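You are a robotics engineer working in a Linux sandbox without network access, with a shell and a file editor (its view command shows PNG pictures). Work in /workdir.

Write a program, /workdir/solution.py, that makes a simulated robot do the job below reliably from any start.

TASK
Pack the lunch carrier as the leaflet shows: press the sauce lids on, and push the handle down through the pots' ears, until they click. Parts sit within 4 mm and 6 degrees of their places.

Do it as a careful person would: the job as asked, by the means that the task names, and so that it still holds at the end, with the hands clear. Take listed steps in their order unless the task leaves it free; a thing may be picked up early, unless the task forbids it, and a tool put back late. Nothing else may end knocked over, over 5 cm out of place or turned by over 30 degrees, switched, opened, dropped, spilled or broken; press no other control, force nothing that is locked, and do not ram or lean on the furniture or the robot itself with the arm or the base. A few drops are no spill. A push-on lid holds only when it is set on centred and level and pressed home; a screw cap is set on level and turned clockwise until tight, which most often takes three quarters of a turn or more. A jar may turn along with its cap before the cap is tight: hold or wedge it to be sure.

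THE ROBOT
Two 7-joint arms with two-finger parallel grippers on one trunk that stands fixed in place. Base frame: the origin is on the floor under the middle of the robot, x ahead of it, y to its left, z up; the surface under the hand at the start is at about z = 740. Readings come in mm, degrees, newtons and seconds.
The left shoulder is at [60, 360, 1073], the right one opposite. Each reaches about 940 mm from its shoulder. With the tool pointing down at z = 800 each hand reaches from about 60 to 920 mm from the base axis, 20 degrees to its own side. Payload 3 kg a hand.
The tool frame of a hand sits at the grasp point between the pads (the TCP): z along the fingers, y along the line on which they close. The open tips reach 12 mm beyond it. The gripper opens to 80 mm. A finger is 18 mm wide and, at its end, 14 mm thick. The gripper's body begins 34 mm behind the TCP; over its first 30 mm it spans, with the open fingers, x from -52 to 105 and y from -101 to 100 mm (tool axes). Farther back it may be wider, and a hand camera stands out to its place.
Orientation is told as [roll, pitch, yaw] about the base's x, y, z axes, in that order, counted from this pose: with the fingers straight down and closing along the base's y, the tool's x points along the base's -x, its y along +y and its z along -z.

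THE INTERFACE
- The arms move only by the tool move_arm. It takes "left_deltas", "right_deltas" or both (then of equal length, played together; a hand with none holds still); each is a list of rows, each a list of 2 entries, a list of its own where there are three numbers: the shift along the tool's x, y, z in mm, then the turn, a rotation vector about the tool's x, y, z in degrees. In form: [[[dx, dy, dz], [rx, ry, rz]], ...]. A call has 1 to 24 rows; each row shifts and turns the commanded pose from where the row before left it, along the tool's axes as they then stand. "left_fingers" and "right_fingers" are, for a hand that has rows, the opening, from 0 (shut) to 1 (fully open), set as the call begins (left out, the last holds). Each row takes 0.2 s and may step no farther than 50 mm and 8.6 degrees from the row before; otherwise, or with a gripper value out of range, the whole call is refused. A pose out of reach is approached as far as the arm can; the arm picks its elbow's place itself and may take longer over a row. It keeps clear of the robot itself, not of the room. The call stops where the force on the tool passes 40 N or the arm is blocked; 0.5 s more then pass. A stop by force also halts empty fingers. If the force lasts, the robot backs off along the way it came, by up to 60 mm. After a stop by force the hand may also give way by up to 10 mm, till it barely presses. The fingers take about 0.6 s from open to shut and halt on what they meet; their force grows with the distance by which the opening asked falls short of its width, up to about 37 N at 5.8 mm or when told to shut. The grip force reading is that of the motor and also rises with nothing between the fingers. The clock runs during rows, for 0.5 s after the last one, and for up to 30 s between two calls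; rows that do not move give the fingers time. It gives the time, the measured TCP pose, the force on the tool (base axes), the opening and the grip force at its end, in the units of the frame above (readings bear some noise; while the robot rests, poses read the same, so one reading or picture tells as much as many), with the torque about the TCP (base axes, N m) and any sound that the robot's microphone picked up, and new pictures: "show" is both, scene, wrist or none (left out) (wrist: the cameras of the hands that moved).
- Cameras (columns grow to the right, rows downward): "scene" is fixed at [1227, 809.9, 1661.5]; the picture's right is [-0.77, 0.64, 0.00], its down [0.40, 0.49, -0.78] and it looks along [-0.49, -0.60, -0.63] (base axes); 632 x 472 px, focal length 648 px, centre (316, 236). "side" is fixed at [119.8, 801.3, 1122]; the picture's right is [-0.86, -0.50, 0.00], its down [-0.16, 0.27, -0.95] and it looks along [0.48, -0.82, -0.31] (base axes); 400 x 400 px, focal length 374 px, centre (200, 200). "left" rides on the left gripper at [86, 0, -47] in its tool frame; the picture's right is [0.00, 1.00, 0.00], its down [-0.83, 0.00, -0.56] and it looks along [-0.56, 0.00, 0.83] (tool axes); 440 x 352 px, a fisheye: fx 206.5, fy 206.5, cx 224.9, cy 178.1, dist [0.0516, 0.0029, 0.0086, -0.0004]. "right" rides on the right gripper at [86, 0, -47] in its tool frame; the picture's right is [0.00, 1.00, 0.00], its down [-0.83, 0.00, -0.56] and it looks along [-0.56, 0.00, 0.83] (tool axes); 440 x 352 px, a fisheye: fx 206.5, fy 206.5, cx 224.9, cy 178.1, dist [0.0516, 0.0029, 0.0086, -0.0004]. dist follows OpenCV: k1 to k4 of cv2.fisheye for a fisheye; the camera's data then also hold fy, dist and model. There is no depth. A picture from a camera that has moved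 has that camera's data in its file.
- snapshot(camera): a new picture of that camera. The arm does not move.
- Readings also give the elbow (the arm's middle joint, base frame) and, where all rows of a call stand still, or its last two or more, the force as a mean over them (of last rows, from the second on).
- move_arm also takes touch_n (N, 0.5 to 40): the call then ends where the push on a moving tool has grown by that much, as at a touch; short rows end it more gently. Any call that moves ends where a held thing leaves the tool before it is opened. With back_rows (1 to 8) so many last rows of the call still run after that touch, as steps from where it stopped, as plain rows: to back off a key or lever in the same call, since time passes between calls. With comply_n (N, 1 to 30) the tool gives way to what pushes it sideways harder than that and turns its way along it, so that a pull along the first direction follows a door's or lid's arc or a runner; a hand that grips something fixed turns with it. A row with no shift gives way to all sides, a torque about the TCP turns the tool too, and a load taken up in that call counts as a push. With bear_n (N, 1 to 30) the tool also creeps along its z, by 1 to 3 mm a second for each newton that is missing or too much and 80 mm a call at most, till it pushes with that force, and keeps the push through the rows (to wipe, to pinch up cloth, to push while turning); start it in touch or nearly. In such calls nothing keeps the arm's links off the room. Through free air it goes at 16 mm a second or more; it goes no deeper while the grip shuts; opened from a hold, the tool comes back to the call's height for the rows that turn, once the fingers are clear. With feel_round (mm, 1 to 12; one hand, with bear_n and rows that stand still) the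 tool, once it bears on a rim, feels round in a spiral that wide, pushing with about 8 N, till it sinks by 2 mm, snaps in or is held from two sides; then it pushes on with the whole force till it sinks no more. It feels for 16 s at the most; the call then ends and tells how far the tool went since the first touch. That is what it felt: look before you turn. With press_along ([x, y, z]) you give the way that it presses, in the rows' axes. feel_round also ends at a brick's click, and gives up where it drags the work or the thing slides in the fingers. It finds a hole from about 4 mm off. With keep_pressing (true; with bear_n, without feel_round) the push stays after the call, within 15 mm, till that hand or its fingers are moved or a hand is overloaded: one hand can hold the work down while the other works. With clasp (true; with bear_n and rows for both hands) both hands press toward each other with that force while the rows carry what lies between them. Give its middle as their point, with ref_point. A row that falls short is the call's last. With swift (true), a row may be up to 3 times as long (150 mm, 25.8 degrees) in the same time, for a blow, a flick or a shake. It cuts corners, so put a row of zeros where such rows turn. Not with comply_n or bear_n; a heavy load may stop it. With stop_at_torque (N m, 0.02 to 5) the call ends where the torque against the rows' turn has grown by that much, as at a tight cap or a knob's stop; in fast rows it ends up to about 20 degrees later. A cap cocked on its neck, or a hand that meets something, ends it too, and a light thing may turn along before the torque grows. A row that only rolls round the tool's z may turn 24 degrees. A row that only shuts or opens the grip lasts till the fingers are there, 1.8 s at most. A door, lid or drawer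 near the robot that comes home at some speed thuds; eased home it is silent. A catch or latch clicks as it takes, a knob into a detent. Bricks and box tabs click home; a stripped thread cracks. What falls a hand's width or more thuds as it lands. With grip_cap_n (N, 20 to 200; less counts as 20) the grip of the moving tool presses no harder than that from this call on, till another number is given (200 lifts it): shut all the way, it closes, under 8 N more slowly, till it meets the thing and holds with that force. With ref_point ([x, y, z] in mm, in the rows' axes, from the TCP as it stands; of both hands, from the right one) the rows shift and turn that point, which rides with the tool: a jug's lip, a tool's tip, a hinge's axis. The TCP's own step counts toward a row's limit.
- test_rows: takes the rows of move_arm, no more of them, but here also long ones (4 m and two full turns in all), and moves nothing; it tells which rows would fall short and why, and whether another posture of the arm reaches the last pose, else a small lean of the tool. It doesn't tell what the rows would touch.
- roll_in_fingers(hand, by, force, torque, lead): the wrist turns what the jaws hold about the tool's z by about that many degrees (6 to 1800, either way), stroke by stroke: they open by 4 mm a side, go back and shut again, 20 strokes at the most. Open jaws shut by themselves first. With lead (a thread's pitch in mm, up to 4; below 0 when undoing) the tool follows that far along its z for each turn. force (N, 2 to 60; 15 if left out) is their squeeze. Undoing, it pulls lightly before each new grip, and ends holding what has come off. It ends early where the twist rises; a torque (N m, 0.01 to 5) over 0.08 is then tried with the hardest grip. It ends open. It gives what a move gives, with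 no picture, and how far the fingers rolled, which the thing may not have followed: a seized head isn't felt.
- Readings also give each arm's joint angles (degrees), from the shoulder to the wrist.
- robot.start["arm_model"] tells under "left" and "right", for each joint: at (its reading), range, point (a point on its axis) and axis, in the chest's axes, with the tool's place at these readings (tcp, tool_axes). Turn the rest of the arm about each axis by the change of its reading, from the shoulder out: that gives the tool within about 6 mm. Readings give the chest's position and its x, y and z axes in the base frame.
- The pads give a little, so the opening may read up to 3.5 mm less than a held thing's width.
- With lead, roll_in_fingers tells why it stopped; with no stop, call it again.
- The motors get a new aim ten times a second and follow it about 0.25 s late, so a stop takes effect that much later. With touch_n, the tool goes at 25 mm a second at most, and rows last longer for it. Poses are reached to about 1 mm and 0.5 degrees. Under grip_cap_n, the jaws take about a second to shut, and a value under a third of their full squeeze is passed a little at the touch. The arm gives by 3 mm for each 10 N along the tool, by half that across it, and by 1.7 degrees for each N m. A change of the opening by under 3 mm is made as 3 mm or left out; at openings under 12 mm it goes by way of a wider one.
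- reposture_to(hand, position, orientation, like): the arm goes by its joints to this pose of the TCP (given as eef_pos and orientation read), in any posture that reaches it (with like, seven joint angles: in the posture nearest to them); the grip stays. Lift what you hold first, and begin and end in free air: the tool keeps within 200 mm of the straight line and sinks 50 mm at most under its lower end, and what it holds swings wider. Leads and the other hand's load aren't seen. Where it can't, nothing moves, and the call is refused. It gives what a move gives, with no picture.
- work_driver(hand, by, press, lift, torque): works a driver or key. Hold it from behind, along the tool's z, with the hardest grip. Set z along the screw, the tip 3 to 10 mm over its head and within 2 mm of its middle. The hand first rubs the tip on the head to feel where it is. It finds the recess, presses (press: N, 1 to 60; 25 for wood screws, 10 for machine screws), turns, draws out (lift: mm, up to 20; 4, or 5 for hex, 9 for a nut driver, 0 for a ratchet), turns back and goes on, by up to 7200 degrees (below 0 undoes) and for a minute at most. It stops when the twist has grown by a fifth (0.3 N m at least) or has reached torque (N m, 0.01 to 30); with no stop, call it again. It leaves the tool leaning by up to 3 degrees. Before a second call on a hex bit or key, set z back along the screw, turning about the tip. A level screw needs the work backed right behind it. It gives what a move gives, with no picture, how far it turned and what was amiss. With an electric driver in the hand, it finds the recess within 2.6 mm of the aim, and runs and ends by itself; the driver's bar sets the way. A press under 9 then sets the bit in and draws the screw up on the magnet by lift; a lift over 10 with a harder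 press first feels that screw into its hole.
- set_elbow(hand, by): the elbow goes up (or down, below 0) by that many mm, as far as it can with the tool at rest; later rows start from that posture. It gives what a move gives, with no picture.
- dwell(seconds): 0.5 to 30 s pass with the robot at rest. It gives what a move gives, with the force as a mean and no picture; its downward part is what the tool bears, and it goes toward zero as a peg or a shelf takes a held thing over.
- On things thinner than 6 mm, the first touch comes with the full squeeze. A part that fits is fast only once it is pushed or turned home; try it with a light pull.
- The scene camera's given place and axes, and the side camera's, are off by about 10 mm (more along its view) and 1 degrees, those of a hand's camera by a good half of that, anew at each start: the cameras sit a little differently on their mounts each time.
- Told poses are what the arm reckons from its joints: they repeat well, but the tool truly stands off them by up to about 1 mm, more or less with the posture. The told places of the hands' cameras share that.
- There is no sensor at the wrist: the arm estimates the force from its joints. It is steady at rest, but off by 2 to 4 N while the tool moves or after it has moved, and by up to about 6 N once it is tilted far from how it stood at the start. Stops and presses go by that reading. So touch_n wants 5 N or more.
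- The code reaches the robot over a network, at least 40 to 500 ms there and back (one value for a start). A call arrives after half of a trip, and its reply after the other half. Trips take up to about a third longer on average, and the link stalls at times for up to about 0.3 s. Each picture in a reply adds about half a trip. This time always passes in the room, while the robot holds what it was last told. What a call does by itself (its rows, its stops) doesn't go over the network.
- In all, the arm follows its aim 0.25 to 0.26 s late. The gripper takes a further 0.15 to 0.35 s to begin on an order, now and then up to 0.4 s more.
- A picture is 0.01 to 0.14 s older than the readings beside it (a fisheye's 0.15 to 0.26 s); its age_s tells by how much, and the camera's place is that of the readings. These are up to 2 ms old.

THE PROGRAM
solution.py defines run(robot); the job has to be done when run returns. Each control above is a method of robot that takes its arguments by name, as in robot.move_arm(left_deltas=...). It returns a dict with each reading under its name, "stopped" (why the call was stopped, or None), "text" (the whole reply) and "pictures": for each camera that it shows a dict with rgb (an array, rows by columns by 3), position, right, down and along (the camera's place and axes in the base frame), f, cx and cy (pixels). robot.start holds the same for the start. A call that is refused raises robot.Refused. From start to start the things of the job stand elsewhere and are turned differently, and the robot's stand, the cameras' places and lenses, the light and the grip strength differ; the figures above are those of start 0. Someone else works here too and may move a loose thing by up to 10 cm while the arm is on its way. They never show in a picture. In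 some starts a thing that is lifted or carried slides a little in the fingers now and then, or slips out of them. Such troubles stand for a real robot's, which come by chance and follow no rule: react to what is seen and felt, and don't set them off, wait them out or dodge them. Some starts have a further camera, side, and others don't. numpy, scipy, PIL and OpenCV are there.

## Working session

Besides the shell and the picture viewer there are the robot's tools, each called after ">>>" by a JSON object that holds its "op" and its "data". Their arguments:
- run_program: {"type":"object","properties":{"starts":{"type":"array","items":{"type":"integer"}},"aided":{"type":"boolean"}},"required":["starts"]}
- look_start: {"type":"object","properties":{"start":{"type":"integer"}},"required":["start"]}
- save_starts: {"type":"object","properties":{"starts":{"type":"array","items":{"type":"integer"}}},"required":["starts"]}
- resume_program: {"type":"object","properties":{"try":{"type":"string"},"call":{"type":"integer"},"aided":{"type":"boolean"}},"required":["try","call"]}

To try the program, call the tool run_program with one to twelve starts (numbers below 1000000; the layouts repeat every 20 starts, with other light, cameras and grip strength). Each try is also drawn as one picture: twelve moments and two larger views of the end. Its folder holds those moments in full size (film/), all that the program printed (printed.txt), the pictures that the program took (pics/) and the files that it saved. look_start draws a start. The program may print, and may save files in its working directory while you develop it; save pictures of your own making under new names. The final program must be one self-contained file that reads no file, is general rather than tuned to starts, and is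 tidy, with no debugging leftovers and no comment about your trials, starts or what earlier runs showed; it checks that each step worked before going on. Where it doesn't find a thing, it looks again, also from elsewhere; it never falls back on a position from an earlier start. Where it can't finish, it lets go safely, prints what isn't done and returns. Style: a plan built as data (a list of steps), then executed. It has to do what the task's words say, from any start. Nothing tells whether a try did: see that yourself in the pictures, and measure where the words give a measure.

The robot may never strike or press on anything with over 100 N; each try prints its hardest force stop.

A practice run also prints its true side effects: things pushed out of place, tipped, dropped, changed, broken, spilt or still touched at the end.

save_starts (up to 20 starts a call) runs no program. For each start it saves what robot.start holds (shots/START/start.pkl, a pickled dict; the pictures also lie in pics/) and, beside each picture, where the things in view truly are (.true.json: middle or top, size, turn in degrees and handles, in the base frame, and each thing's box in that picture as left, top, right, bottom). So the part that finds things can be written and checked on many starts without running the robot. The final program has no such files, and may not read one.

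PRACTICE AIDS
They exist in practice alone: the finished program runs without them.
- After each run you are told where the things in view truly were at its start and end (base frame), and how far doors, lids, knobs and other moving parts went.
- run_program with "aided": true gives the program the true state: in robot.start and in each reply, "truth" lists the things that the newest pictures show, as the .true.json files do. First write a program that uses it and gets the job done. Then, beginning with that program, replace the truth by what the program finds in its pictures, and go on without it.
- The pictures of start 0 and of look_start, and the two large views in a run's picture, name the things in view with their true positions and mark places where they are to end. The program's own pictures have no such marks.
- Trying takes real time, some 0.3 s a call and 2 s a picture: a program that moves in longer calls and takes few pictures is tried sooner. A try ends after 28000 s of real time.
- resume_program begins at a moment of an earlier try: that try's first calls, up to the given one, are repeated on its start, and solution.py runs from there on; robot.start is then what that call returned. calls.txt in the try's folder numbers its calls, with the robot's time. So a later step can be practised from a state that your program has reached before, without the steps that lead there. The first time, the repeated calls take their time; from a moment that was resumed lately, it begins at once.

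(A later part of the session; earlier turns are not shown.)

View /workdir/v/scenes0.png

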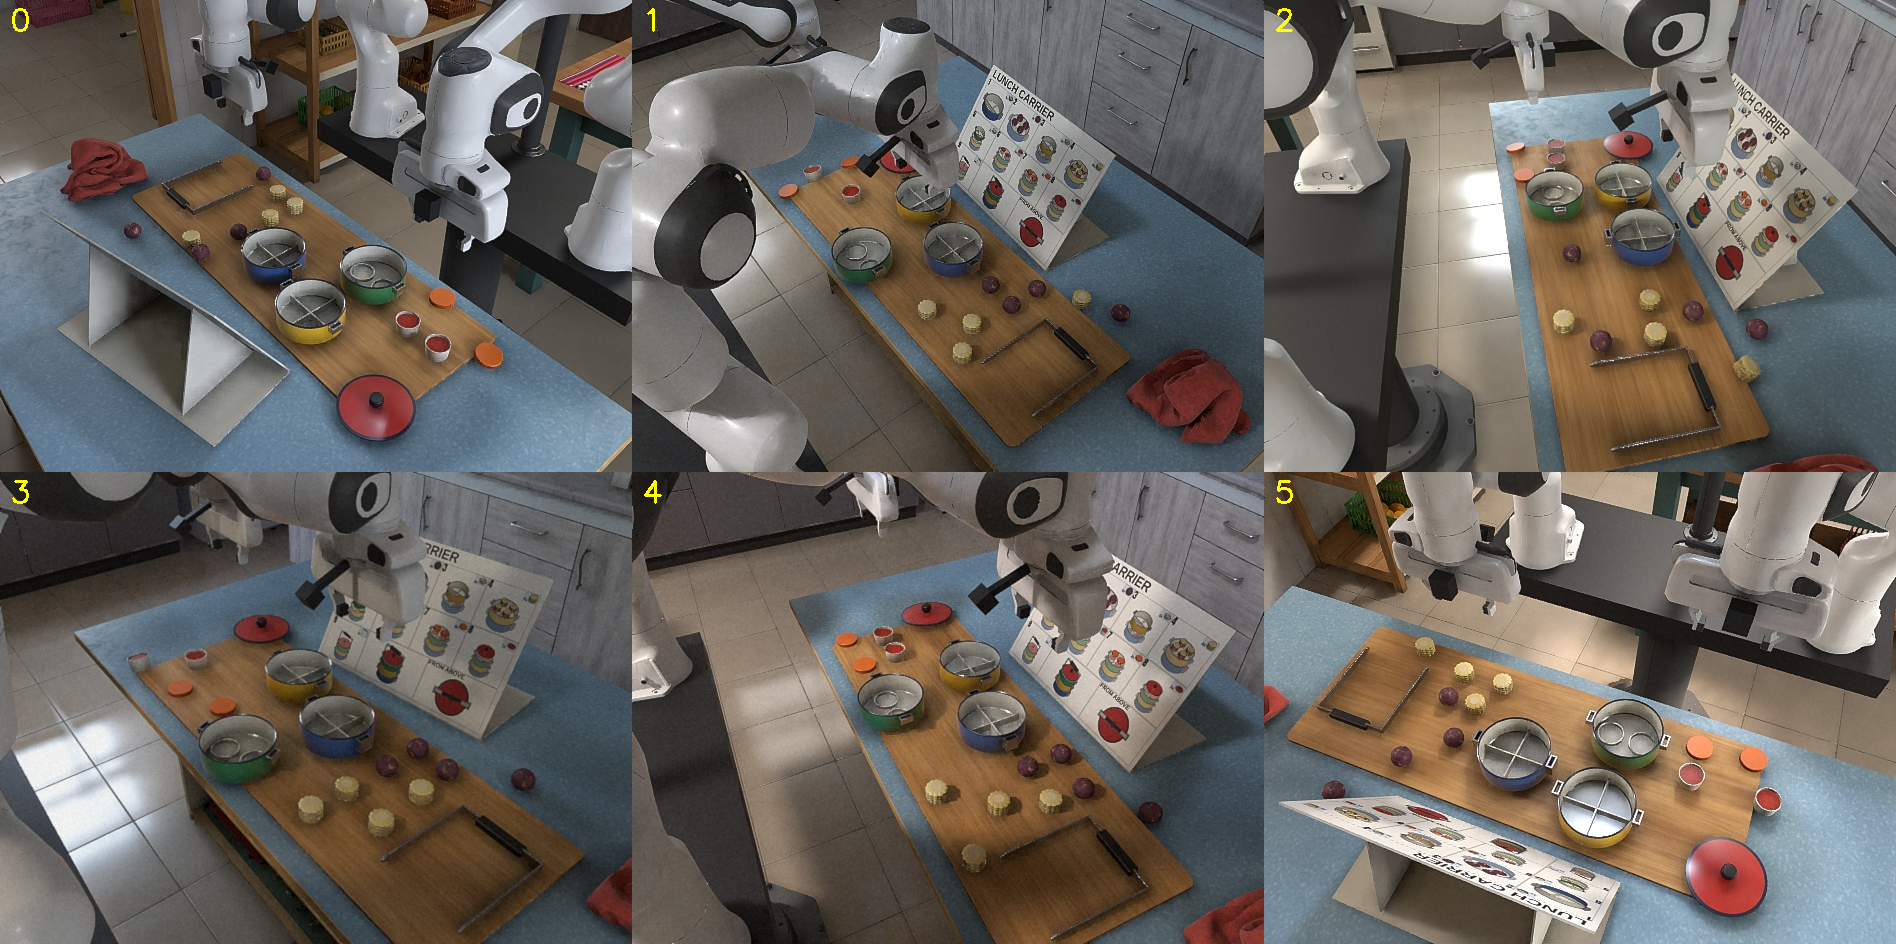

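View /workdir/v/scenes1.png

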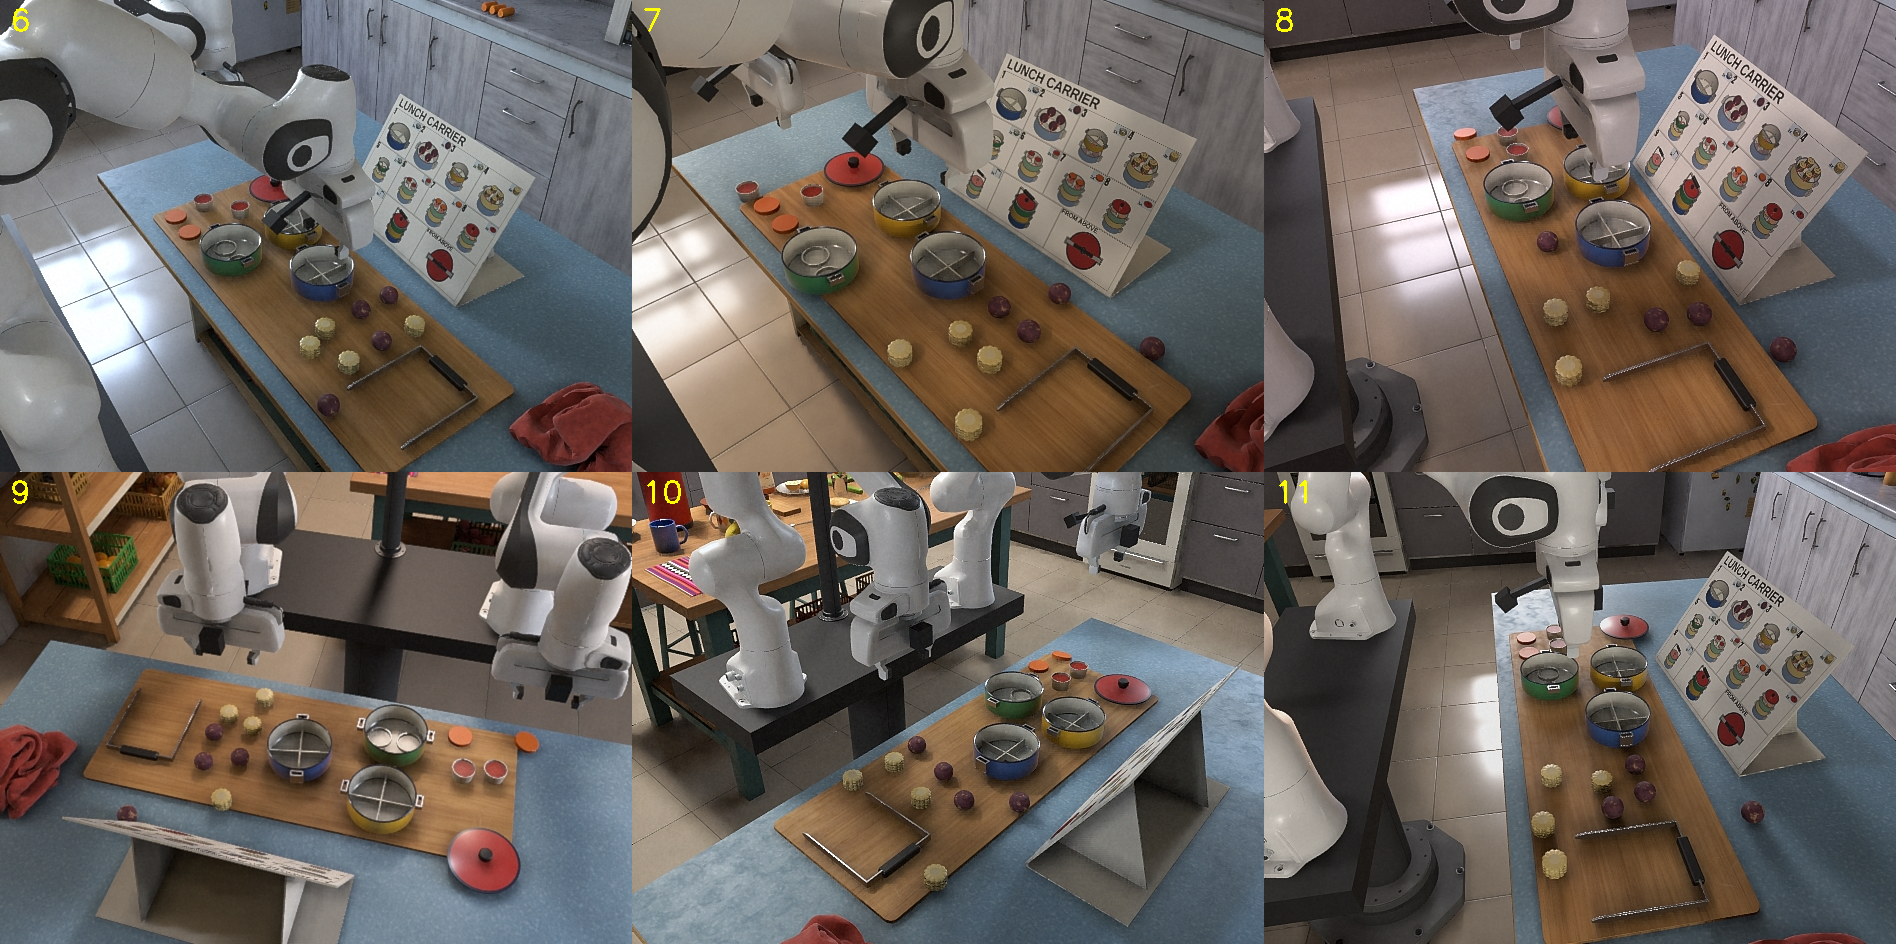

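View /workdir/v/scenes2.png

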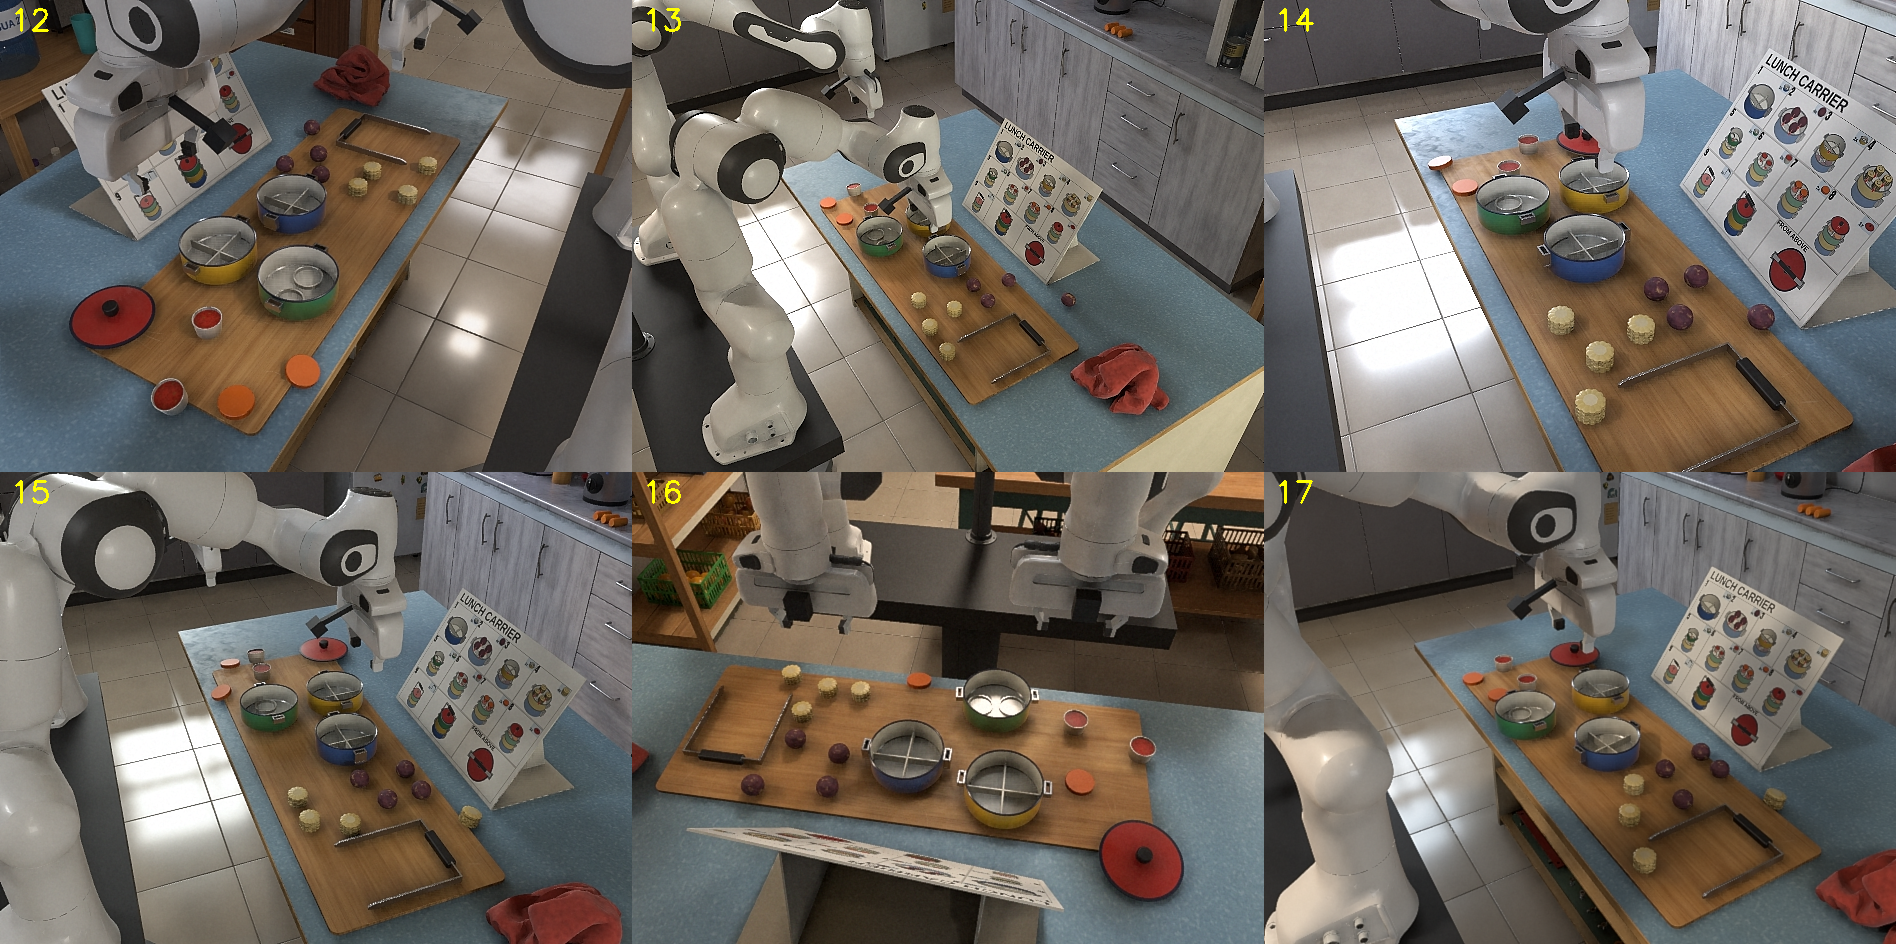

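```bash
cd /workdir; grep -e '---' v/truth.txt; for n in "blue" "yellow" "green" "red carrier" "chilli" "sauce cup lid" handle; do grep "$n" v/truth.txt | sed 's/\.0//g'; done; awk '{print $1,$2,$3}' v/truth.txt | sed 's/\[.*//' | sort | uniq -c | sort -rn | head -12
```

```text
--- 0 [553.6, 300.9, 1013.7] [606.2, -212.4, 1035.1] [-0.2, 0.0, 1072.8] ['scene', 'right', 'left', 'side']
--- 1 [557.1, 334.1, 1032.0] [514.1, -159.6, 1100.1] [-0.0, -0.0, 1073.0] ['scene', 'right', 'left', 'side']
--- 2 [490.2, 198.2, 1008.5] [673.5, -158.6, 1063.9] [-0.0, 0.1, 1072.9] ['scene', 'right', 'left', 'side']
--- 3 [642.4, 239.8, 995.8] [623.2, -174.7, 1024.7] [-0.2, 0.1, 1073.1] ['scene', 'right', 'left', 'side']
--- 4 [551.1, 183.9, 1067.0] [627.2, -291.9, 1080.9] [0.0, -0.0, 1072.9] ['scene', 'right', 'left', 'side']
--- 5 [519.4, 147.1, 1096.7] [525.4, -278.6, 1007.0] [-0.1, -0.1, 1073.1] ['scene', 'right', 'left', 'side']
--- 6 [629.9, 236.3, 993.2] [536.1, -303.1, 1015.0] [-0.1, -0.1, 1073.0] ['scene', 'right', 'left', 'side']
--- 7 [480.7, 212.7, 1027.5] [525.5, -137.8, 1089.0] [0.1, 0.1, 1072.9] ['scene', 'right', 'left', 'side']
--- 8 [572.6, 99.6, 1002.9] [530.0, -404.6, 1062.3] [-0.1, 0.1, 1073.0] ['scene', 'right', 'left', 'side']
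--- 9 [589.8, 368.9, 1033.2] [666.4, -163.2, 1083.9] [-0.0, 0.0, 1073.0] ['scene', 'right', 'left', 'side']
--- 10 [630.9, 125.2, 1078.2] [541.2, -372.0, 1016.9] [-0.0, -0.1, 1073.0] ['scene', 'right', 'left', 'side']
--- 11 [648.6, 177.2, 1035.4] [529.3, -269.5, 1023.6] [-0.1, -0.1, 1073.1] ['scene', 'right', 'left', 'side']
--- 12 [625.1, 262.9, 1050.6] [492.4, -206.3, 1048.0] [0.1, 0.1, 1072.9] ['scene', 'right', 'left', 'side']
--- 13 [580.6, 191.3, 1098.8] [528.6, -227.2, 1015.0] [0.1, 0.0, 1073.1] ['scene', 'right', 'left', 'side']
--- 14 [549.3, 349.3, 1048.4] [531.5, -167.4, 1032.4] [-0.2, -0.1, 1073.1] ['scene', 'right', 'left', 'side']
--- 15 [436.8, 272.8, 1059.4] [634.9, -143.5, 1035.9] [-0.1, -0.0, 1073.0] ['scene', 'right', 'left', 'side']
--- 16 [575.7, 197.2, 1054.0] [577.0, -199.5, 1005.9] [-0.0, 0.1, 1073.1] ['scene', 'right', 'left', 'side']
--- 17 [667.0, 126.3, 1009.2] [473.0, -266.9, 1079.7] [0.1, -0.0, 1073.2] ['scene', 'right', 'left', 'side']
--- 18 [586.8, 262.9, 1055.4] [564.9, -160.9, 1057.2] [-0.1, -0.1, 1072.9] ['scene', 'right', 'left', 'side']
--- 19 [482.0, 54.7, 1044.3] [412.1, -317.8, 1052.0] [0.1, -0.1, 1073.0] ['scene', 'right', 'left', 'side']
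   blue carrier pot [640, -50, 773] [158, 132, 50] -90 0 [748, 798]
   blue carrier pot [640, -100, 773] [158, 132, 50] -90 0 [748, 798]
   blue carrier pot [678, -46, 773] [158, 132, 50] 178 0 [748, 798]
   blue carrier pot [640, -100, 773] [158, 132, 50] -90 0 [748, 798]
   blue carrier pot [640, -150, 773] [158, 132, 50] -90 0 [748, 798]
   blue carrier pot [640, -150, 773] [158, 132, 50] -90 0 [748, 798]
   blue carrier pot [640, -150, 773] [158, 132, 50] -90 0 [748, 798]
   blue carrier pot [640, -50, 773] [158, 132, 50] -90 0 [748, 798]
   blue carrier pot [642, -269, 773] [158, 132, 50] -90 0 [748, 798]
   blue carrier pot [606, -58, 773] [158, 132, 50] -170 0 [748, 798]
   blue carrier pot [640, -200, 773] [158, 132, 50] -90 0 [748, 798]
   blue carrier pot [640, -200, 773] [158, 132, 50] -90 0 [748, 798]
   blue carrier pot [640, -50, 773] [158, 132, 50] -90 0 [748, 798]
   blue carrier pot [640, -150, 773] [158, 132, 50] -90 0 [748, 798]
   blue carrier pot [585, -46, 773] [158, 132, 50] -178 0 [748, 798]
   blue carrier pot [640, -50, 773] [158, 132, 50] -90 0 [748, 798]
   blue carrier pot [640, -50, 773] [158, 132, 50] -90 0 [748, 798]
   blue carrier pot [587, -205, 773] [158, 132, 50] -172 0 [748, 798]
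   blue carrier pot [640, -50, 773] [158, 132, 50] -90 0 [748, 798]
   blue carrier pot [640, -250, 773] [158, 132, 50] -90 0 [748, 798]
   yellow carrier pot [683, 125, 773] [158, 132, 50] -90 0 [748, 798]
   yellow carrier pot [683, 75, 773] [158, 132, 50] -90 0 [748, 798]
   yellow carrier pot [682, 124, 773] [158, 132, 50] -90 0 [748, 798]
   yellow carrier pot [683, 75, 773] [158, 132, 50] -90 0 [748, 798]
   yellow carrier pot [683, 25, 773] [158, 132, 50] -90 0 [748, 798]
   yellow carrier pot [683, 25, 773] [158, 132, 50] -90 0 [748, 798]
   yellow carrier pot [683, 25, 773] [158, 132, 50] -90 0 [748, 798]
   yellow carrier pot [683, 125, 773] [158, 132, 50] -90 0 [748, 798]
   yellow carrier pot [684, -94, 773] [158, 132, 50] -90 0 [748, 798]
   yellow carrier pot [683, 125, 773] [158, 132, 50] -90 0 [748, 798]
   yellow carrier pot [683, -25, 773] [158, 132, 50] -90 0 [748, 798]
   yellow carrier pot [683, -25, 773] [158, 132, 50] -90 0 [748, 798]
   yellow carrier pot [683, 125, 773] [158, 132, 50] -90 0 [748, 798]
   yellow carrier pot [683, 25, 773] [158, 132, 50] -90 0 [748, 798]
   yellow carrier pot [683, 125, 773] [158, 132, 50] -90 0 [748, 798]
   yellow carrier pot [683, 125, 773] [158, 132, 50] -90 0 [748, 798]
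   yellow carrier pot [683, 125, 773] [158, 132, 50] -90 0 [748, 798]
   yellow carrier pot [684, -20, 773] [158, 132, 50] -90 0 [748, 798]
   yellow carrier pot [683, 125, 773] [158, 132, 50] -90 0 [748, 798]
   yellow carrier pot [683, -75, 773] [158, 132, 50] -90 0 [748, 798]
   green carrier pot [522, 125, 773] [158, 132, 50] -90 0 [748, 798]
   green carrier pot [469, 10, 773] [158, 132, 50] 89 0 [748, 798]
   green carrier pot [521, 124, 773] [158, 132, 50] -90 0 [748, 798]
   green carrier pot [470, -44, 773] [158, 132, 50] -69 0 [748, 798]
   green carrier pot [486, -11, 773] [158, 132, 50] 92 0 [748, 798]
   green carrier pot [522, 25, 773] [158, 132, 50] -90 0 [748, 798]
   green carrier pot [522, 25, 773] [158, 132, 50] -90 0 [748, 798]
   green carrier pot [474, 105, 773] [158, 132, 50] -100 0 [748, 798]
   green carrier pot [523, -95, 773] [158, 132, 50] -90 0 [748, 798]
   green carrier pot [522, 125, 773] [158, 132, 50] -90 0 [748, 798]
   green carrier pot [522, -25, 773] [158, 132, 50] -90 0 [748, 798]
   green carrier pot [522, -25, 773] [158, 132, 50] -90 0 [748, 798]
   green carrier pot [522, 125, 773] [158, 132, 50] -90 0 [748, 798]
   green carrier pot [522, 25, 773] [158, 132, 50] -90 0 [748, 798]
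   green carrier pot [522, 125, 773] [158, 132, 50] -90 0 [748, 798]
   green carrier pot [522, 125, 773] [158, 132, 50] -90 0 [748, 798]
   green carrier pot [481, 96, 773] [158, 132, 50] -84 0 [748, 798]
   green carrier pot [490, -24, 773] [158, 132, 50] -92 0 [748, 798]
   green carrier pot [522, 125, 773] [158, 132, 50] -90 0 [748, 798]
   green carrier pot [522, -75, 773] [158, 132, 50] -90 0 [748, 798]
   red carrier lid [727, 352, 763] [132, 132, 31] 135 0 [748, 779]
   red carrier lid [751, 260, 763] [132, 132, 31] 180 0 [748, 779]
   red carrier lid [752, 321, 763] [132, 132, 31] 107 0 [748, 779]
   red carrier lid [748, 314, 763] [132, 132, 31] 178 0 [748, 779]
   red carrier lid [699, 295, 762] [132, 132, 31] 2 6 [739, 784]
   red carrier lid [709, 261, 763] [132, 132, 31] 79 0 [748, 779]
   red carrier lid [745, 205, 763] [132, 132, 31] -107 0 [748, 779]
   red carrier lid [694, 331, 763] [132, 132, 31] -160 0 [748, 779]
   red carrier lid [733, 157, 763] [132, 132, 31] -47 0 [748, 779]
   red carrier lid [755, 330, 763] [132, 132, 31] 67 0 [748, 779]
   red carrier lid [679, 193, 763] [132, 132, 31] 164 0 [748, 779]
   red carrier lid [754, 202, 763] [132, 132, 31] -117 0 [748, 779]
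   red carrier lid [751, 317, 763] [132, 132, 31] 174 0 [748, 779]
   red carrier lid [773, 209, 762] [132, 132, 31] -29 6 [737, 787]
   red carrier lid [762, 328, 763] [132, 132, 31] 102 8 [737, 789]
   red carrier lid [748, 370, 763] [132, 132, 31] -25 0 [748, 779]
   red carrier lid [770, 352, 762] [132, 132, 31] 3 7 [739, 786]
   red carrier lid [738, 199, 763] [132, 132, 31] 61 0 [748, 779]
   red carrier lid [685, 394, 762] [132, 132, 31] 75 6 [738, 786]
   red carrier lid [696, 196, 762] [132, 132, 31] 49 6 [736, 787]
   chilli sauce cup [560, 260, 762] [46, 46, 28] -90 0 [748, 776]
   chilli sauce cup [560, 335, 762] [46, 46, 28] -90 0 [748, 776]
   chilli sauce cup [526, 343, 759] [46, 46, 28] -164 15 [738, 780]
   chilli sauce cup [560, 210, 762] [46, 46, 28] -90 0 [748, 776]
   chilli sauce cup [549, 268, 762] [46, 46, 28] 86 0 [748, 776]
   chilli sauce cup [560, 334, 762] [46, 46, 28] -90 0 [748, 776]
   chilli sauce cup [458, 344, 758] [46, 46, 28] 43 14 [737, 780]
   chilli sauce cup [556, 272, 762] [46, 46, 28] -28 0 [748, 776]
   chilli sauce cup [560, 160, 762] [46, 46, 28] -90 0 [748, 776]
   chilli sauce cup [560, 235, 762] [46, 46, 28] -90 0 [748, 776]
   chilli sauce cup [553, 299, 754] [46, 46, 28] 54 0 [740, 768]
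   chilli sauce cup [560, 160, 762] [46, 46, 28] -90 0 [748, 776]
   chilli sauce cup [560, 235, 762] [46, 46, 28] -90 0 [748, 776]
   chilli sauce cup [618, 159, 762] [46, 46, 28] 61 0 [748, 776]
   chilli sauce cup [476, 399, 754] [46, 46, 28] 2 0 [740, 768]
   chilli sauce cup [568, 293, 762] [46, 46, 28] -19 0 [748, 776]
   chilli sauce cup [559, 116, 762] [46, 46, 28] -90 0 [748, 776]
   chilli sauce cup [560, 41, 762] [46, 46, 28] -90 0 [748, 776]
   chilli sauce cup [560, 335, 762] [46, 46, 28] -90 0 [748, 776]
   chilli sauce cup [573, 273, 762] [46, 46, 28] -78 0 [748, 776]
   chilli sauce cup [560, 110, 762] [46, 46, 28] -90 0 [748, 776]
   chilli sauce cup [560, 185, 762] [46, 46, 28] -90 0 [748, 776]
   chilli sauce cup [560, 110, 762] [46, 46, 28] -90 0 [748, 776]
   chilli sauce cup [560, 185, 762] [46, 46, 28] -90 0 [748, 776]
   chilli sauce cup [569, 392, 759] [46, 46, 28] -63 16 [737, 780]
   chilli sauce cup [604, 262, 762] [46, 46, 28] 58 0 [748, 776]
   chilli sauce cup [560, 160, 762] [46, 46, 28] -90 0 [748, 776]
   chilli sauce cup [564, 289, 759] [46, 46, 28] -22 17 [737, 781]
   chilli sauce cup [560, 260, 762] [46, 46, 28] -90 0 [748, 776]
   chilli sauce cup [635, 351, 762] [46, 46, 28] 81 0 [748, 776]
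   chilli sauce cup [555, 301, 762] [46, 46, 28] -161 0 [748, 776]
   chilli sauce cup [566, 393, 758] [46, 46, 28] -6 15 [738, 778]
   chilli sauce cup [507, 249, 762] [46, 46, 28] -5 0 [748, 776]
   chilli sauce cup [555, 369, 762] [46, 46, 28] 87 0 [748, 776]
   chilli sauce cup [551, 231, 762] [46, 46, 28] -61 0 [748, 776]
   chilli sauce cup [560, 114, 762] [46, 46, 28] -90 0 [748, 776]
   chilli sauce cup [485, 390, 759] [46, 46, 28] 23 17 [737, 781]
   chilli sauce cup [585, 262, 762] [46, 46, 28] -54 0 [748, 776]
   chilli sauce cup [557, 162, 762] [46, 46, 28] -113 0 [748, 776]
   chilli sauce cup [682, 44, 762] [46, 46, 28] 101 0 [748, 776]
   sauce cup lid [449, 247, 752] [51, 51, 9] -78 0 [748, 757]
   sauce cup lid [492, 397, 749] [51, 51, 9] 92 10 [740, 758]
   sauce cup lid [447, 331, 749] [51, 51, 9] -49 11 [740, 759]
   sauce cup lid [629, 331, 752] [51, 51, 9] 11 17 [739, 765]
   sauce cup lid [456, 371, 751] [51, 51, 9] 2 14 [738, 764]
   sauce cup lid [464, 242, 752] [51, 51, 9] -178 0 [748, 757]
   sauce cup lid [485, 210, 752] [51, 51, 9] -90 0 [748, 757]
   sauce cup lid [521, 103, 752] [51, 51, 9] 145 0 [748, 757]
   sauce cup lid [480, 275, 752] [51, 51, 9] -134 0 [748, 757]
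   sauce cup lid [485, 160, 752] [51, 51, 9] -90 0 [748, 757]
   sauce cup lid [472, 260, 752] [51, 51, 9] 18 0 [748, 757]
   sauce cup lid [485, 160, 752] [51, 51, 9] -90 0 [748, 757]
   sauce cup lid [485, 160, 752] [51, 51, 9] -90 0 [748, 757]
   sauce cup lid [485, 235, 752] [51, 51, 9] -90 0 [748, 757]
   sauce cup lid [485, 260, 752] [51, 51, 9] -90 0 [748, 757]
   sauce cup lid [485, 335, 752] [51, 51, 9] -90 0 [748, 757]
   sauce cup lid [477, 179, 749] [51, 51, 9] 42 10 [738, 760]
   sauce cup lid [484, 86, 752] [51, 51, 9] 132 0 [748, 757]
   sauce cup lid [454, 397, 749] [51, 51, 9] 85 10 [739, 759]
   sauce cup lid [475, 259, 752] [51, 51, 9] -145 0 [748, 757]
   sauce cup lid [468, 148, 752] [51, 51, 9] -66 0 [748, 757]
   sauce cup lid [478, 234, 751] [51, 51, 9] 72 15 [738, 764]
   sauce cup lid [485, 110, 752] [51, 51, 9] -90 0 [748, 757]
   sauce cup lid [485, 185, 752] [51, 51, 9] -90 0 [748, 757]
   sauce cup lid [436, 260, 751] [51, 51, 9] -104 16 [738, 764]
   sauce cup lid [490, 350, 752] [51, 51, 9] 152 0 [748, 757]
   sauce cup lid [468, 277, 752] [51, 51, 9] 80 0 [748, 757]
   sauce cup lid [478, 176, 752] [51, 51, 9] 140 0 [748, 757]
   sauce cup lid [447, 376, 750] [51, 51, 9] -133 12 [740, 760]
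   sauce cup lid [466, 253, 752] [51, 51, 9] 96 0 [748, 757]
   sauce cup lid [440, 262, 752] [51, 51, 9] -125 18 [737, 767]
   sauce cup lid [495, 396, 749] [51, 51, 9] -169 11 [739, 759]
   sauce cup lid [428, -68, 750] [51, 51, 9] -108 12 [738, 761]
   sauce cup lid [635, 258, 752] [51, 51, 9] -131 0 [748, 757]
   sauce cup lid [461, 215, 752] [51, 51, 9] 60 0 [748, 757]
   sauce cup lid [485, 113, 752] [51, 51, 9] -90 0 [748, 757]
   sauce cup lid [471, 262, 752] [51, 51, 9] 3 0 [748, 757]
   sauce cup lid [676, 253, 752] [51, 51, 9] 34 0 [748, 757]
   sauce cup lid [430, 50, 750] [51, 51, 9] -152 13 [738, 762]
   sauce cup lid [477, 147, 752] [51, 51, 9] -134 0 [748, 757]
     80 corn cob slice
     80 boiled potato 
     40 sauce cup lid
     40 chilli sauce cup
     20 yellow carrier pot
     20 red carrier lid
     20 green carrier pot
     20 blue carrier pot
      1 --- 9 
      1 --- 8 
      1 --- 7 
      1 --- 6 
```

>>> {"op": "look_start", "data": {"start": 14}}

```text
t: 0.0
left_eef_pos: [549.3, 349.3, 1048.4]
left_orientation: [0.0, 0.0, 0.0]
left_force: [0.0, 0.0, 0.0]
left_torque: [0.0, 0.0, 0.0]
left_finger_gap: 80.0
left_grasp_force: 0.1
left_joint angles: [0.4, -8.5, 0.8, 131.8, 0.2, 56.7, 1.1]
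left_elbow: [94.9, 358.8, 1398.0]
right_eef_pos: [531.5, -167.4, 1032.4]
right_orientation: [0.0, 0.0, -0.1]
right_force: [0.0, 0.0, 0.0]
right_torque: [0.0, 0.0, 0.0]
right_finger_gap: 80.0
right_grasp_force: 0.1
right_joint angles: [17.3, -4.0, 4.8, 129.3, 0.4, 54.7, 21.9]
right_elbow: [115.0, -335.9, 1394.1]
chest position: [-0.2, -0.1, 1073.1]
chest axes: [[1.0, -0.0002, 0.0], [0.0002, 1.0, 0.0], [0.0, 0.0, 1.0]]
pictures: runs/002_start14/pics/000_scene.png, runs/002_start14/pics/000_right.png, runs/002_start14/pics/000_left.png, runs/002_start14/pics/000_side.png
```

View /workdir/runs/002_start14/pics/000_scene.png

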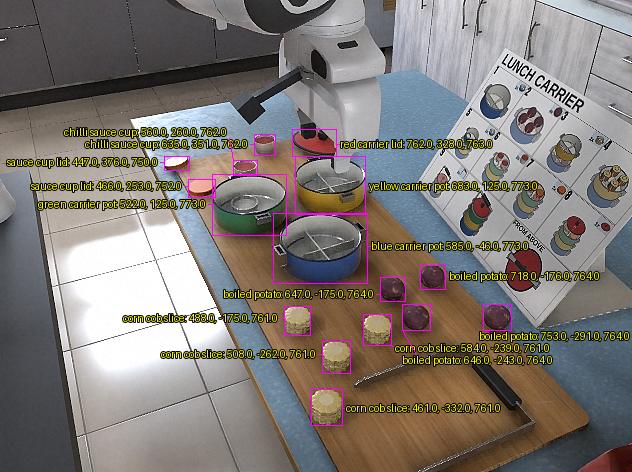

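```bash
cd /workdir; grep potato v/truth.txt | sed 's/\.0//g' | awk '{print $3,$4,$5,$9,$10,$11,$12}' | sort | awk 'NR<6||NR>62'; grep corn v/truth.txt | sed 's/\.0//g' | awk '{print $4,$5,$6,$10,$11,$12,$13}' | sort | awk 'NR<6||NR>66'; ls runs runs/*
```

```text
[459, -426, 764] -172 0 [748, 781]
[468, -329, 764] 87 0 [748, 781]
[485, -298, 764] 9 0 [748, 781]
[528, -55, 764] -2 0 [748, 781]
[531, -239, 764] 81 0 [748, 781]
[746, -219, 764] 153 0 [748, 781]
[747, -167, 764] 87 0 [748, 781]
[747, -293, 764] 57 0 [748, 781]
[753, -291, 764] 50 0 [748, 781]
[756, -333, 764] -119 0 [748, 781]
[776, -390, 757] -25 3 [739, 774]
[779, -449, 756] 172 0 [740, 773]
[785, -578, 756] 69 0 [740, 773]
[805, -379, 756] 154 0 [740, 773]
[816, -444, 756] -4 180 [740, 773]
[818, -301, 756] -87 0 [740, 773]
[818, -463, 756] -31 180 [740, 773]
[821, -339, 756] 177 180 [740, 773]
[821, -419, 756] 61 0 [740, 773]
[825, -345, 757] 170 162 [733, 781]
[827, -333, 757] 93 130 [727, 788]
[828, -447, 758] -169 130 [733, 783]
[851, -534, 756] 130 0 [740, 773]
[460, -306, 761] -98 0 [748, 774]
[461, -332, 761] 29 0 [748, 774]
[461, -433, 761] 103 0 [748, 774]
[462, -144, 761] -42 0 [748, 774]
[462, -340, 761] -180 0 [748, 774]
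[620, -439, 761] 6 0 [748, 774]
[633, -279, 761] 178 0 [748, 774]
[640, -358, 761] -59 0 [748, 774]
[647, -204, 761] 160 0 [748, 774]
[649, -302, 761] -10 0 [748, 774]
[705, -368, 761] -173 0 [748, 774]
[727, -392, 761] 64 0 [748, 774]
[738, -222, 761] 3 0 [748, 774]
[751, -178, 761] -25 0 [748, 774]
[755, -525, 761] -168 0 [748, 774]
[763, -373, 759] 21 29 [736, 782]
[771, -336, 757] -61 18 [737, 778]
[777, -489, 757] -168 17 [738, 776]
[779, -367, 753] -13 0 [740, 766]
runs:
002_start14

runs/002_start14:
pics
```

```bash
cd /workdir; mkdir -p dev; cat > dev/camlib.py <<'EOF'
import json, pickle, glob, numpy as np, cv2
def load_pic(path):
    d=json.load(open(path.replace('.png','.json')))
    d={k:(np.array(v,float) if isinstance(v,list) else v) for k,v in d.items()}
    d['rgb']=cv2.imread(path)[:,:,::-1].copy()
    return d
def axes(c):
    M=np.stack([c['right'],c['down'],c['along']],1)
    u,_,vt=np.linalg.svd(M); return u@vt
def project(c,P):
    P=np.asarray(P,float); q=(P-c['position'])@axes(c)
    if c.get('model')=='fisheye':
        r=np.hypot(q[...,0],q[...,1]); th=np.arctan2(r,q[...,2]); k=c['dist']; t2=th*th
        d=th*(1+t2*(k[0]+t2*(k[1]+t2*(k[2]+t2*k[3]))))/np.maximum(r,1e-9)
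        return np.stack([c['cx']+c['f']*q[...,0]*d, c['cy']+c['fy']*q[...,1]*d],-1)
    return np.stack([c['cx']+c['f']*q[...,0]/q[...,2], c['cy']+c['f']*q[...,1]/q[...,2]],-1)
def rays(c,uv):
    uv=np.asarray(uv,float); x=(uv[...,0]-c['cx'])/c['f']; y=(uv[...,1]-c['cy'])/c.get('fy',c['f'])
    if c.get('model')=='fisheye':
        d=np.hypot(x,y); th=d.copy(); k=c['dist']
        for _ in range(12):
            t2=th*th; th=d/(1+t2*(k[0]+t2*(k[1]+t2*(k[2]+t2*k[3]))))
        s=np.sin(th)/np.maximum(d,1e-9); q=np.stack([x*s,y*s,np.cos(th)],-1)
    else:
        q=np.stack([x,y,np.ones_like(x)],-1); q/=np.linalg.norm(q,axis=-1,keepdims=True)
    return q@axes(c).T
def on_plane(c,uv,z):
    r=rays(c,uv); return c['position']+r*((z-c['position'][2])/r[...,2])[...,None]
def tri(obs):
    A=np.zeros((3,3)); b=np.zeros(3)
    for c,uv in obs:
        r=rays(c,np.array(uv,float)); M=np.eye(3)-np.outer(r,r); A+=M; b+=M@c['position']
    return np.linalg.solve(A,b)
def plane_view(c,o,ex,ey,w,h,res):
    gx,gy=np.meshgrid(np.arange(0,w,res),np.arange(0,h,res))
    uv=project(c,np.asarray(o)+gx[...,None]*np.asarray(ex)+gy[...,None]*np.asarray(ey)).astype(np.float32)
    return cv2.remap(c['rgb'],uv[...,0],uv[...,1],cv2.INTER_CUBIC)
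def save(name,rgb): cv2.imwrite(name,np.ascontiguousarray(rgb[:,:,::-1]))
def truth(s):
    th={}
    for f in glob.glob(f'/workdir/shots/{s}/pics/*.true.json'):
        for t in json.load(open(f))['things']: th[(t['name'],tuple(t['centre']))]=t
    return [th[k] for k in sorted(th)]
def start(s): return pickle.load(open(f'/workdir/shots/{s}/start.pkl','rb'))
EOF
cd dev; python3 -c "
from camlib import *
p=start(0)['pictures']
R,L,S=p['right'],p['left'],p['scene']
print(tri([(R,(545/2.5,555/2.5)),(L,(132/2.5,577/2.5))]))
print(tri([(R,(955/2.5,478/2.5)),(L,(440/2.5,538/2.5))]))
print(on_plane(R,np.array([(190,158),(381,125),(240,375),(408,368),(272,372),(370,370)])/2.5,754))
print(on_plane(S,np.array([(145,825),(537,1115),(722,930)])/2.5,740))
D=p['side']; print(tri([(D,(23,128)),(S,(722/2.5,930/2.5))]))
print(on_plane(R,np.array([(163,65),(243,450)])/2.5,748),on_plane(L,np.array([(700,85),(400,517)])/2.5,748))
"

```

```text
[ 880.65964379 -228.91247847  740.03562091]
[794.86304877 190.54083046 733.49970742]
[[ 509.84338427 -462.88611817  754.        ]
 [ 510.30939487 -321.64171363  754.        ]
 [ 676.64594872 -466.43169291  754.        ]
 [ 676.34041012 -323.44532411  754.        ]
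 [ 675.47411314 -435.64013529  754.        ]
 [ 677.0793703  -352.9104103   754.        ]]
[[1069.27996527 -157.38184212  740.        ]
 [ 974.08156614  246.15980087  740.        ]
 [ 790.49947433  202.92686144  740.        ]]
[878.28679436 318.35864629 989.04589946]
[[ 442.38715798 -477.466699    748.        ]
 [ 752.83235657 -495.22085302  748.        ]] [[437.32680096 378.36155359 748.        ]
 [753.28804695 164.46094256 748.        ]]
```

```bash
cd /workdir; cat > dev/base.py <<'EOF'
import numpy as np, pickle
from scipy.spatial.transform import Rotation as Rot
DOWN=np.diag([-1.,1.,-1.])
def rot(roll=0,pitch=0,yaw=0): return Rot.from_euler('xyz',[roll,pitch,yaw],degrees=True).as_matrix()@DOWN
class Arms:
    def __init__(s,robot): s.robot=robot; s.last=robot.start
    def pose(s,h): return np.array(s.last[h+'_eef_pos']), rot(*s.last[h+'_orientation'])
    def rows(s,p,R,q,Q,step=40,turn=8):
        rv=Rot.from_matrix(R.T@Q).as_rotvec(degrees=True)
        n=max(1,int(np.ceil(np.linalg.norm(q-p)/step)),int(np.ceil(np.linalg.norm(rv)/turn)))
        out=[]
        for i in range(n):
            Ri=R@Rot.from_rotvec(rv*i/n,degrees=True).as_matrix()
            out.append([(Ri.T@(q-p)/n).tolist(),(rv/n).tolist()])
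        return out
    def go(s,h,q,Q=None,step=40,turn=8,fingers=None,show=None,wait=0,tag='',**kw):
        p,R=s.pose(h); q=np.array(q,float); Q=R if Q is None else Q
        rows=s.rows(p,R,q,Q,step,turn)+[[[0,0,0],[0,0,0]]]*wait
        while rows:
            a={h+'_deltas':rows[:24]}; rows=rows[24:]
            if fingers is not None: a[h+'_fingers']=fingers
            if show and not rows: a['show']=show
            s.last=s.robot.move_arm(**a,**kw)
            if s.last['stopped']: break
        L=s.last
        print(tag,h,'t',L['t'],'aim',np.round(q,1),'at',L[h+'_eef_pos'],L[h+'_orientation'],'F',L[h+'_force'],'T',L[h+'_torque'],'gap',L[h+'_finger_gap'],L[h+'_grasp_force'],'J',L[h+'_joint angles'],L['stopped'],{k:v for k,v in L.items() if 'sound' in k})
        return L
EOF
cat dev/base.py > solution.py; cat >> solution.py <<'EOF'
def run(robot):
    A=Arms(robot)
    print([m for m in dir(robot) if not m.startswith('__')])
    A.go('left',[500,450,1050])
    o=np.array([835,-18,740.]); ex=np.array([-0.207,0.978,0]); ey=np.array([0.978*0.57,0.207*0.57,0.82]); n=np.array([-0.978*.82,-0.207*.82,0.57])
    Q=rot(0,-21,12)
    for v in (250,150,60):
        for u in ((-140,-45,45,140) if v!=150 else (140,45,-45,-140)):
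            cam=o+u*ex+v*ey+165*n
            r=A.go('right',cam-Q@np.array([86,0,-47]),Q,show='wrist',wait=1)
    print(r['text'])
    print(r.keys())
    A.go('right',[600,-100,950],rot())
    for p in ([720,-50,900],[720,-50,850],[600,-150,850],[600,-390,900],[700,-390,850],[620,-390,820]):
        A.go('right',p,rot(),show='wrist',wait=1)
    A.go('right',[600,-390,950],rot())
    for p in ([600,300,950],[560,125,850],[600,125,900],[600,300,830],[750,350,850]):
        A.go('left',p,rot(),show='wrist',wait=1)
EOF
```

```text
(no output)
```

>>> {"op": "run_program", "data": {"starts": [0], "aided": true}}

```text
start 0: the program ran to its end; ended at 50 s after 26 calls; force stops 0; side effects: none; picture: runs/003_start0/film.png
truly, at the start (base frame, mm): blue carrier pot middle [640.0, -50.0, 773.0], turned -90.0 degrees; yellow carrier pot middle [683.0, 125.0, 773.0], turned -90.0 degrees; green carrier pot middle [522.0, 125.0, 773.0], turned -90.0 degrees; red carrier lid middle [727.0, 352.0, 763.0], turned 135.0 degrees; boiled potato middle [747.0, -167.0, 764.0], turned 87.0 degrees; corn cob slice middle [560.0, -175.0, 761.0], turned -90.0 degrees; boiled potato middle [821.0, -339.0, 756.0], turned 177.0 degrees; corn cob slice middle [738.0, -222.0, 761.0], turned 3.0 degrees; boiled potato middle [647.0, -175.0, 764.0], turned 10.0 degrees; corn cob slice middle [488.0, -175.0, 761.0], turned -90.0 degrees; boiled potato middle [468.0, -329.0, 764.0], turned 87.0 degrees; corn cob slice middle [488.0, -243.0, 761.0], turned -90.0 degrees; chilli sauce cup middle [560.0, 335.0, 762.0], turned -90.0 degrees; chilli sauce cup middle [560.0, 260.0, 762.0], turned -90.0 degrees; sauce cup lid middle [492.0, 397.0, 749.0], turned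 92.0 degrees; sauce cup lid middle [449.0, 247.0, 752.0], turned -78.0 degrees
truly, at the end (base frame, mm): blue carrier pot middle [640.0, -50.0, 773.0], turned -90.0 degrees; yellow carrier pot middle [683.0, 125.0, 773.0], turned -90.0 degrees; green carrier pot middle [522.0, 125.0, 773.0], turned -90.0 degrees; red carrier lid middle [727.0, 352.0, 763.0], turned 135.0 degrees; boiled potato middle [747.0, -167.0, 764.0], turned 87.0 degrees; corn cob slice middle [560.0, -175.0, 761.0], turned -90.0 degrees; boiled potato middle [821.0, -339.0, 756.0], turned 177.0 degrees; corn cob slice middle [738.0, -222.0, 761.0], turned 3.0 degrees; boiled potato middle [647.0, -175.0, 764.0], turned 10.0 degrees; corn cob slice middle [488.0, -175.0, 761.0], turned -90.0 degrees; boiled potato middle [468.0, -329.0, 764.0], turned 87.0 degrees; corn cob slice middle [488.0, -243.0, 761.0], turned -90.0 degrees; chilli sauce cup middle [560.0, 335.0, 762.0], turned -90.0 degrees; chilli sauce cup middle [560.0, 260.0, 762.0], turned -90.0 degrees; sauce cup lid middle [492.0, 397.0, 749.0], turned 92.0 degrees; sauce cup lid middle [449.0, 247.0, 752.0], turned -78.0 degrees
right joints allow a turn about the tool's z of", 'chest position', 'chest axes', 'truth', 'pictures'])
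 right t 24.8 aim [ 600. -100.  950.] at [600.8, -99.8, 949.3] [0.0, -0.1, -0.1] F [0.8, 0.6, 1.8] T [-0.18, 0.02, 0.0] gap 79.9 0.0 J [33.2, 17.1, -7.8, 114.9, 3.0, 48.1, 23.8] None {}
 right t 27.4 aim [720. -50. 900.] at [719.1, -50.4, 900.6] [0.0, -0.1, -0.1] F [1.4, 0.2, 1.4] T [0.01, 0.09, 0.1] gap 79.9 0.0 J [29.9, 42.6, -6.2, 81.0, 5.0, 56.6, 22.6] None {}
 right t 29.0 aim [720. -50. 850.] at [720.1, -50.0, 849.6] [0.0, -0.1, -0.1] F [0.1, 0.3, 1.3] T [-0.1, 0.03, 0.13] gap 79.9 0.1 J [29.6, 47.2, -5.7, 80.8, 5.3, 52.1, 22.5] None {}
 right t 31.2 aim [ 600. -150.  850.] at [599.9, -150.2, 850.7] [0.0, -0.1, -0.1] F [1.9, 0.3, 0.8] T [-0.12, 0.09, 0.03] gap 79.9 0.0 J [29.9, 24.6, -8.5, 121.1, 6.1, 34.7, 17.2] None {}
 right t 33.9 aim [ 600. -390.  900.] at [601.1, -389.9, 899.8] [0.1, 0.4, 0.0] F [2.6, -0.5, 0.4] T [-0.05, 0.08, 0.05] gap 79.9 0.0 J [12.1, 14.2, -15.2, 128.5, 6.1, 38.3, -7.5] None {}
 right t 35.8 aim [ 700. -390.  850.] at [700.1, -389.6, 849.8] [-0.1, -0.1, 0.1] F [0.6, 0.7, 1.0] T [-0.13, 0.04, -0.01] gap 79.9 0.0 J [8.9, 33.4, -12.2, 106.6, 10.0, 41.0, -9.1] None {}
 right t 37.6 aim [ 620. -390.  820.] at [619.6, -390.0, 820.1] [-0.1, -0.2, 0.1] F [1.6, 0.9, 1.7] T [0.02, 0.05, 0.0] gap 79.9 0.1 J [11.0, 26.7, -13.3, 124.6, 11.8, 29.7, -11.3] None {}
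 right t 39.5 aim [ 600. -390.  950.] at [600.8, -391.3, 950.1] [0.1, -0.1, 0.1] F [2.2, 0.8, 0.4] T [-0.07, 0.21, 0.02] gap 79.9 0.0 J [13.5, 8.4, -17.0, 127.6, 3.7, 44.3, -6.1] None {}
 left t 41.7 aim [600. 300. 950.] at [599.9, 299.4, 949.5] [0.0, 0.0, 0.0] F [-1.3, 0.9, 1.2] T [-0.14, -0.12, 0.05] gap 79.9 0.0 J [4.4, 8.4, 2.0, 127.2, -0.5, 44.4, 6.7] None {}
 left t 44.0 aim [560. 125. 850.] at [560.1, 125.3, 850.4] [0.0, 0.0, 0.0] F [1.7, -0.8, 2.5] T [0.11, 0.22, 0.01] gap 79.9 0.1 J [17.7, 21.2, 7.2, 126.8, -4.9, 32.3, 28.6] None {}
 left t 45.6 aim [600. 125. 900.] at [599.4, 125.4, 900.4] [0.0, 0.0, 0.0] F [-1.9, 1.0, 0.7] T [-0.19, -0.22, -0.05] gap 79.9 0.0 J [16.4, 20.1, 7.3, 118.9, -3.8, 41.3, 26.0] None {}
 left t 47.8 aim [600. 300. 830.] at [600.3, 300.5, 829.8] [-0.1, 0.0, 0.0] F [0.5, 0.9, 1.5] T [-0.06, -0.07, 0.01] gap 79.9 0.1 J [3.3, 22.6, 2.8, 128.5, -2.2, 28.9, 7.8] None {}
 left t 49.8 aim [750. 350. 850.] at [750.1, 349.6, 849.7] [0.0, 0.1, 0.0] F [-0.1, 1.2, 0.9] T [-0.14, 0.0, 0.02] gap 79.9 0.1 J [-0.7, 40.2, 1.8, 93.3, -1.6, 46.6, 1.8] None {}
```

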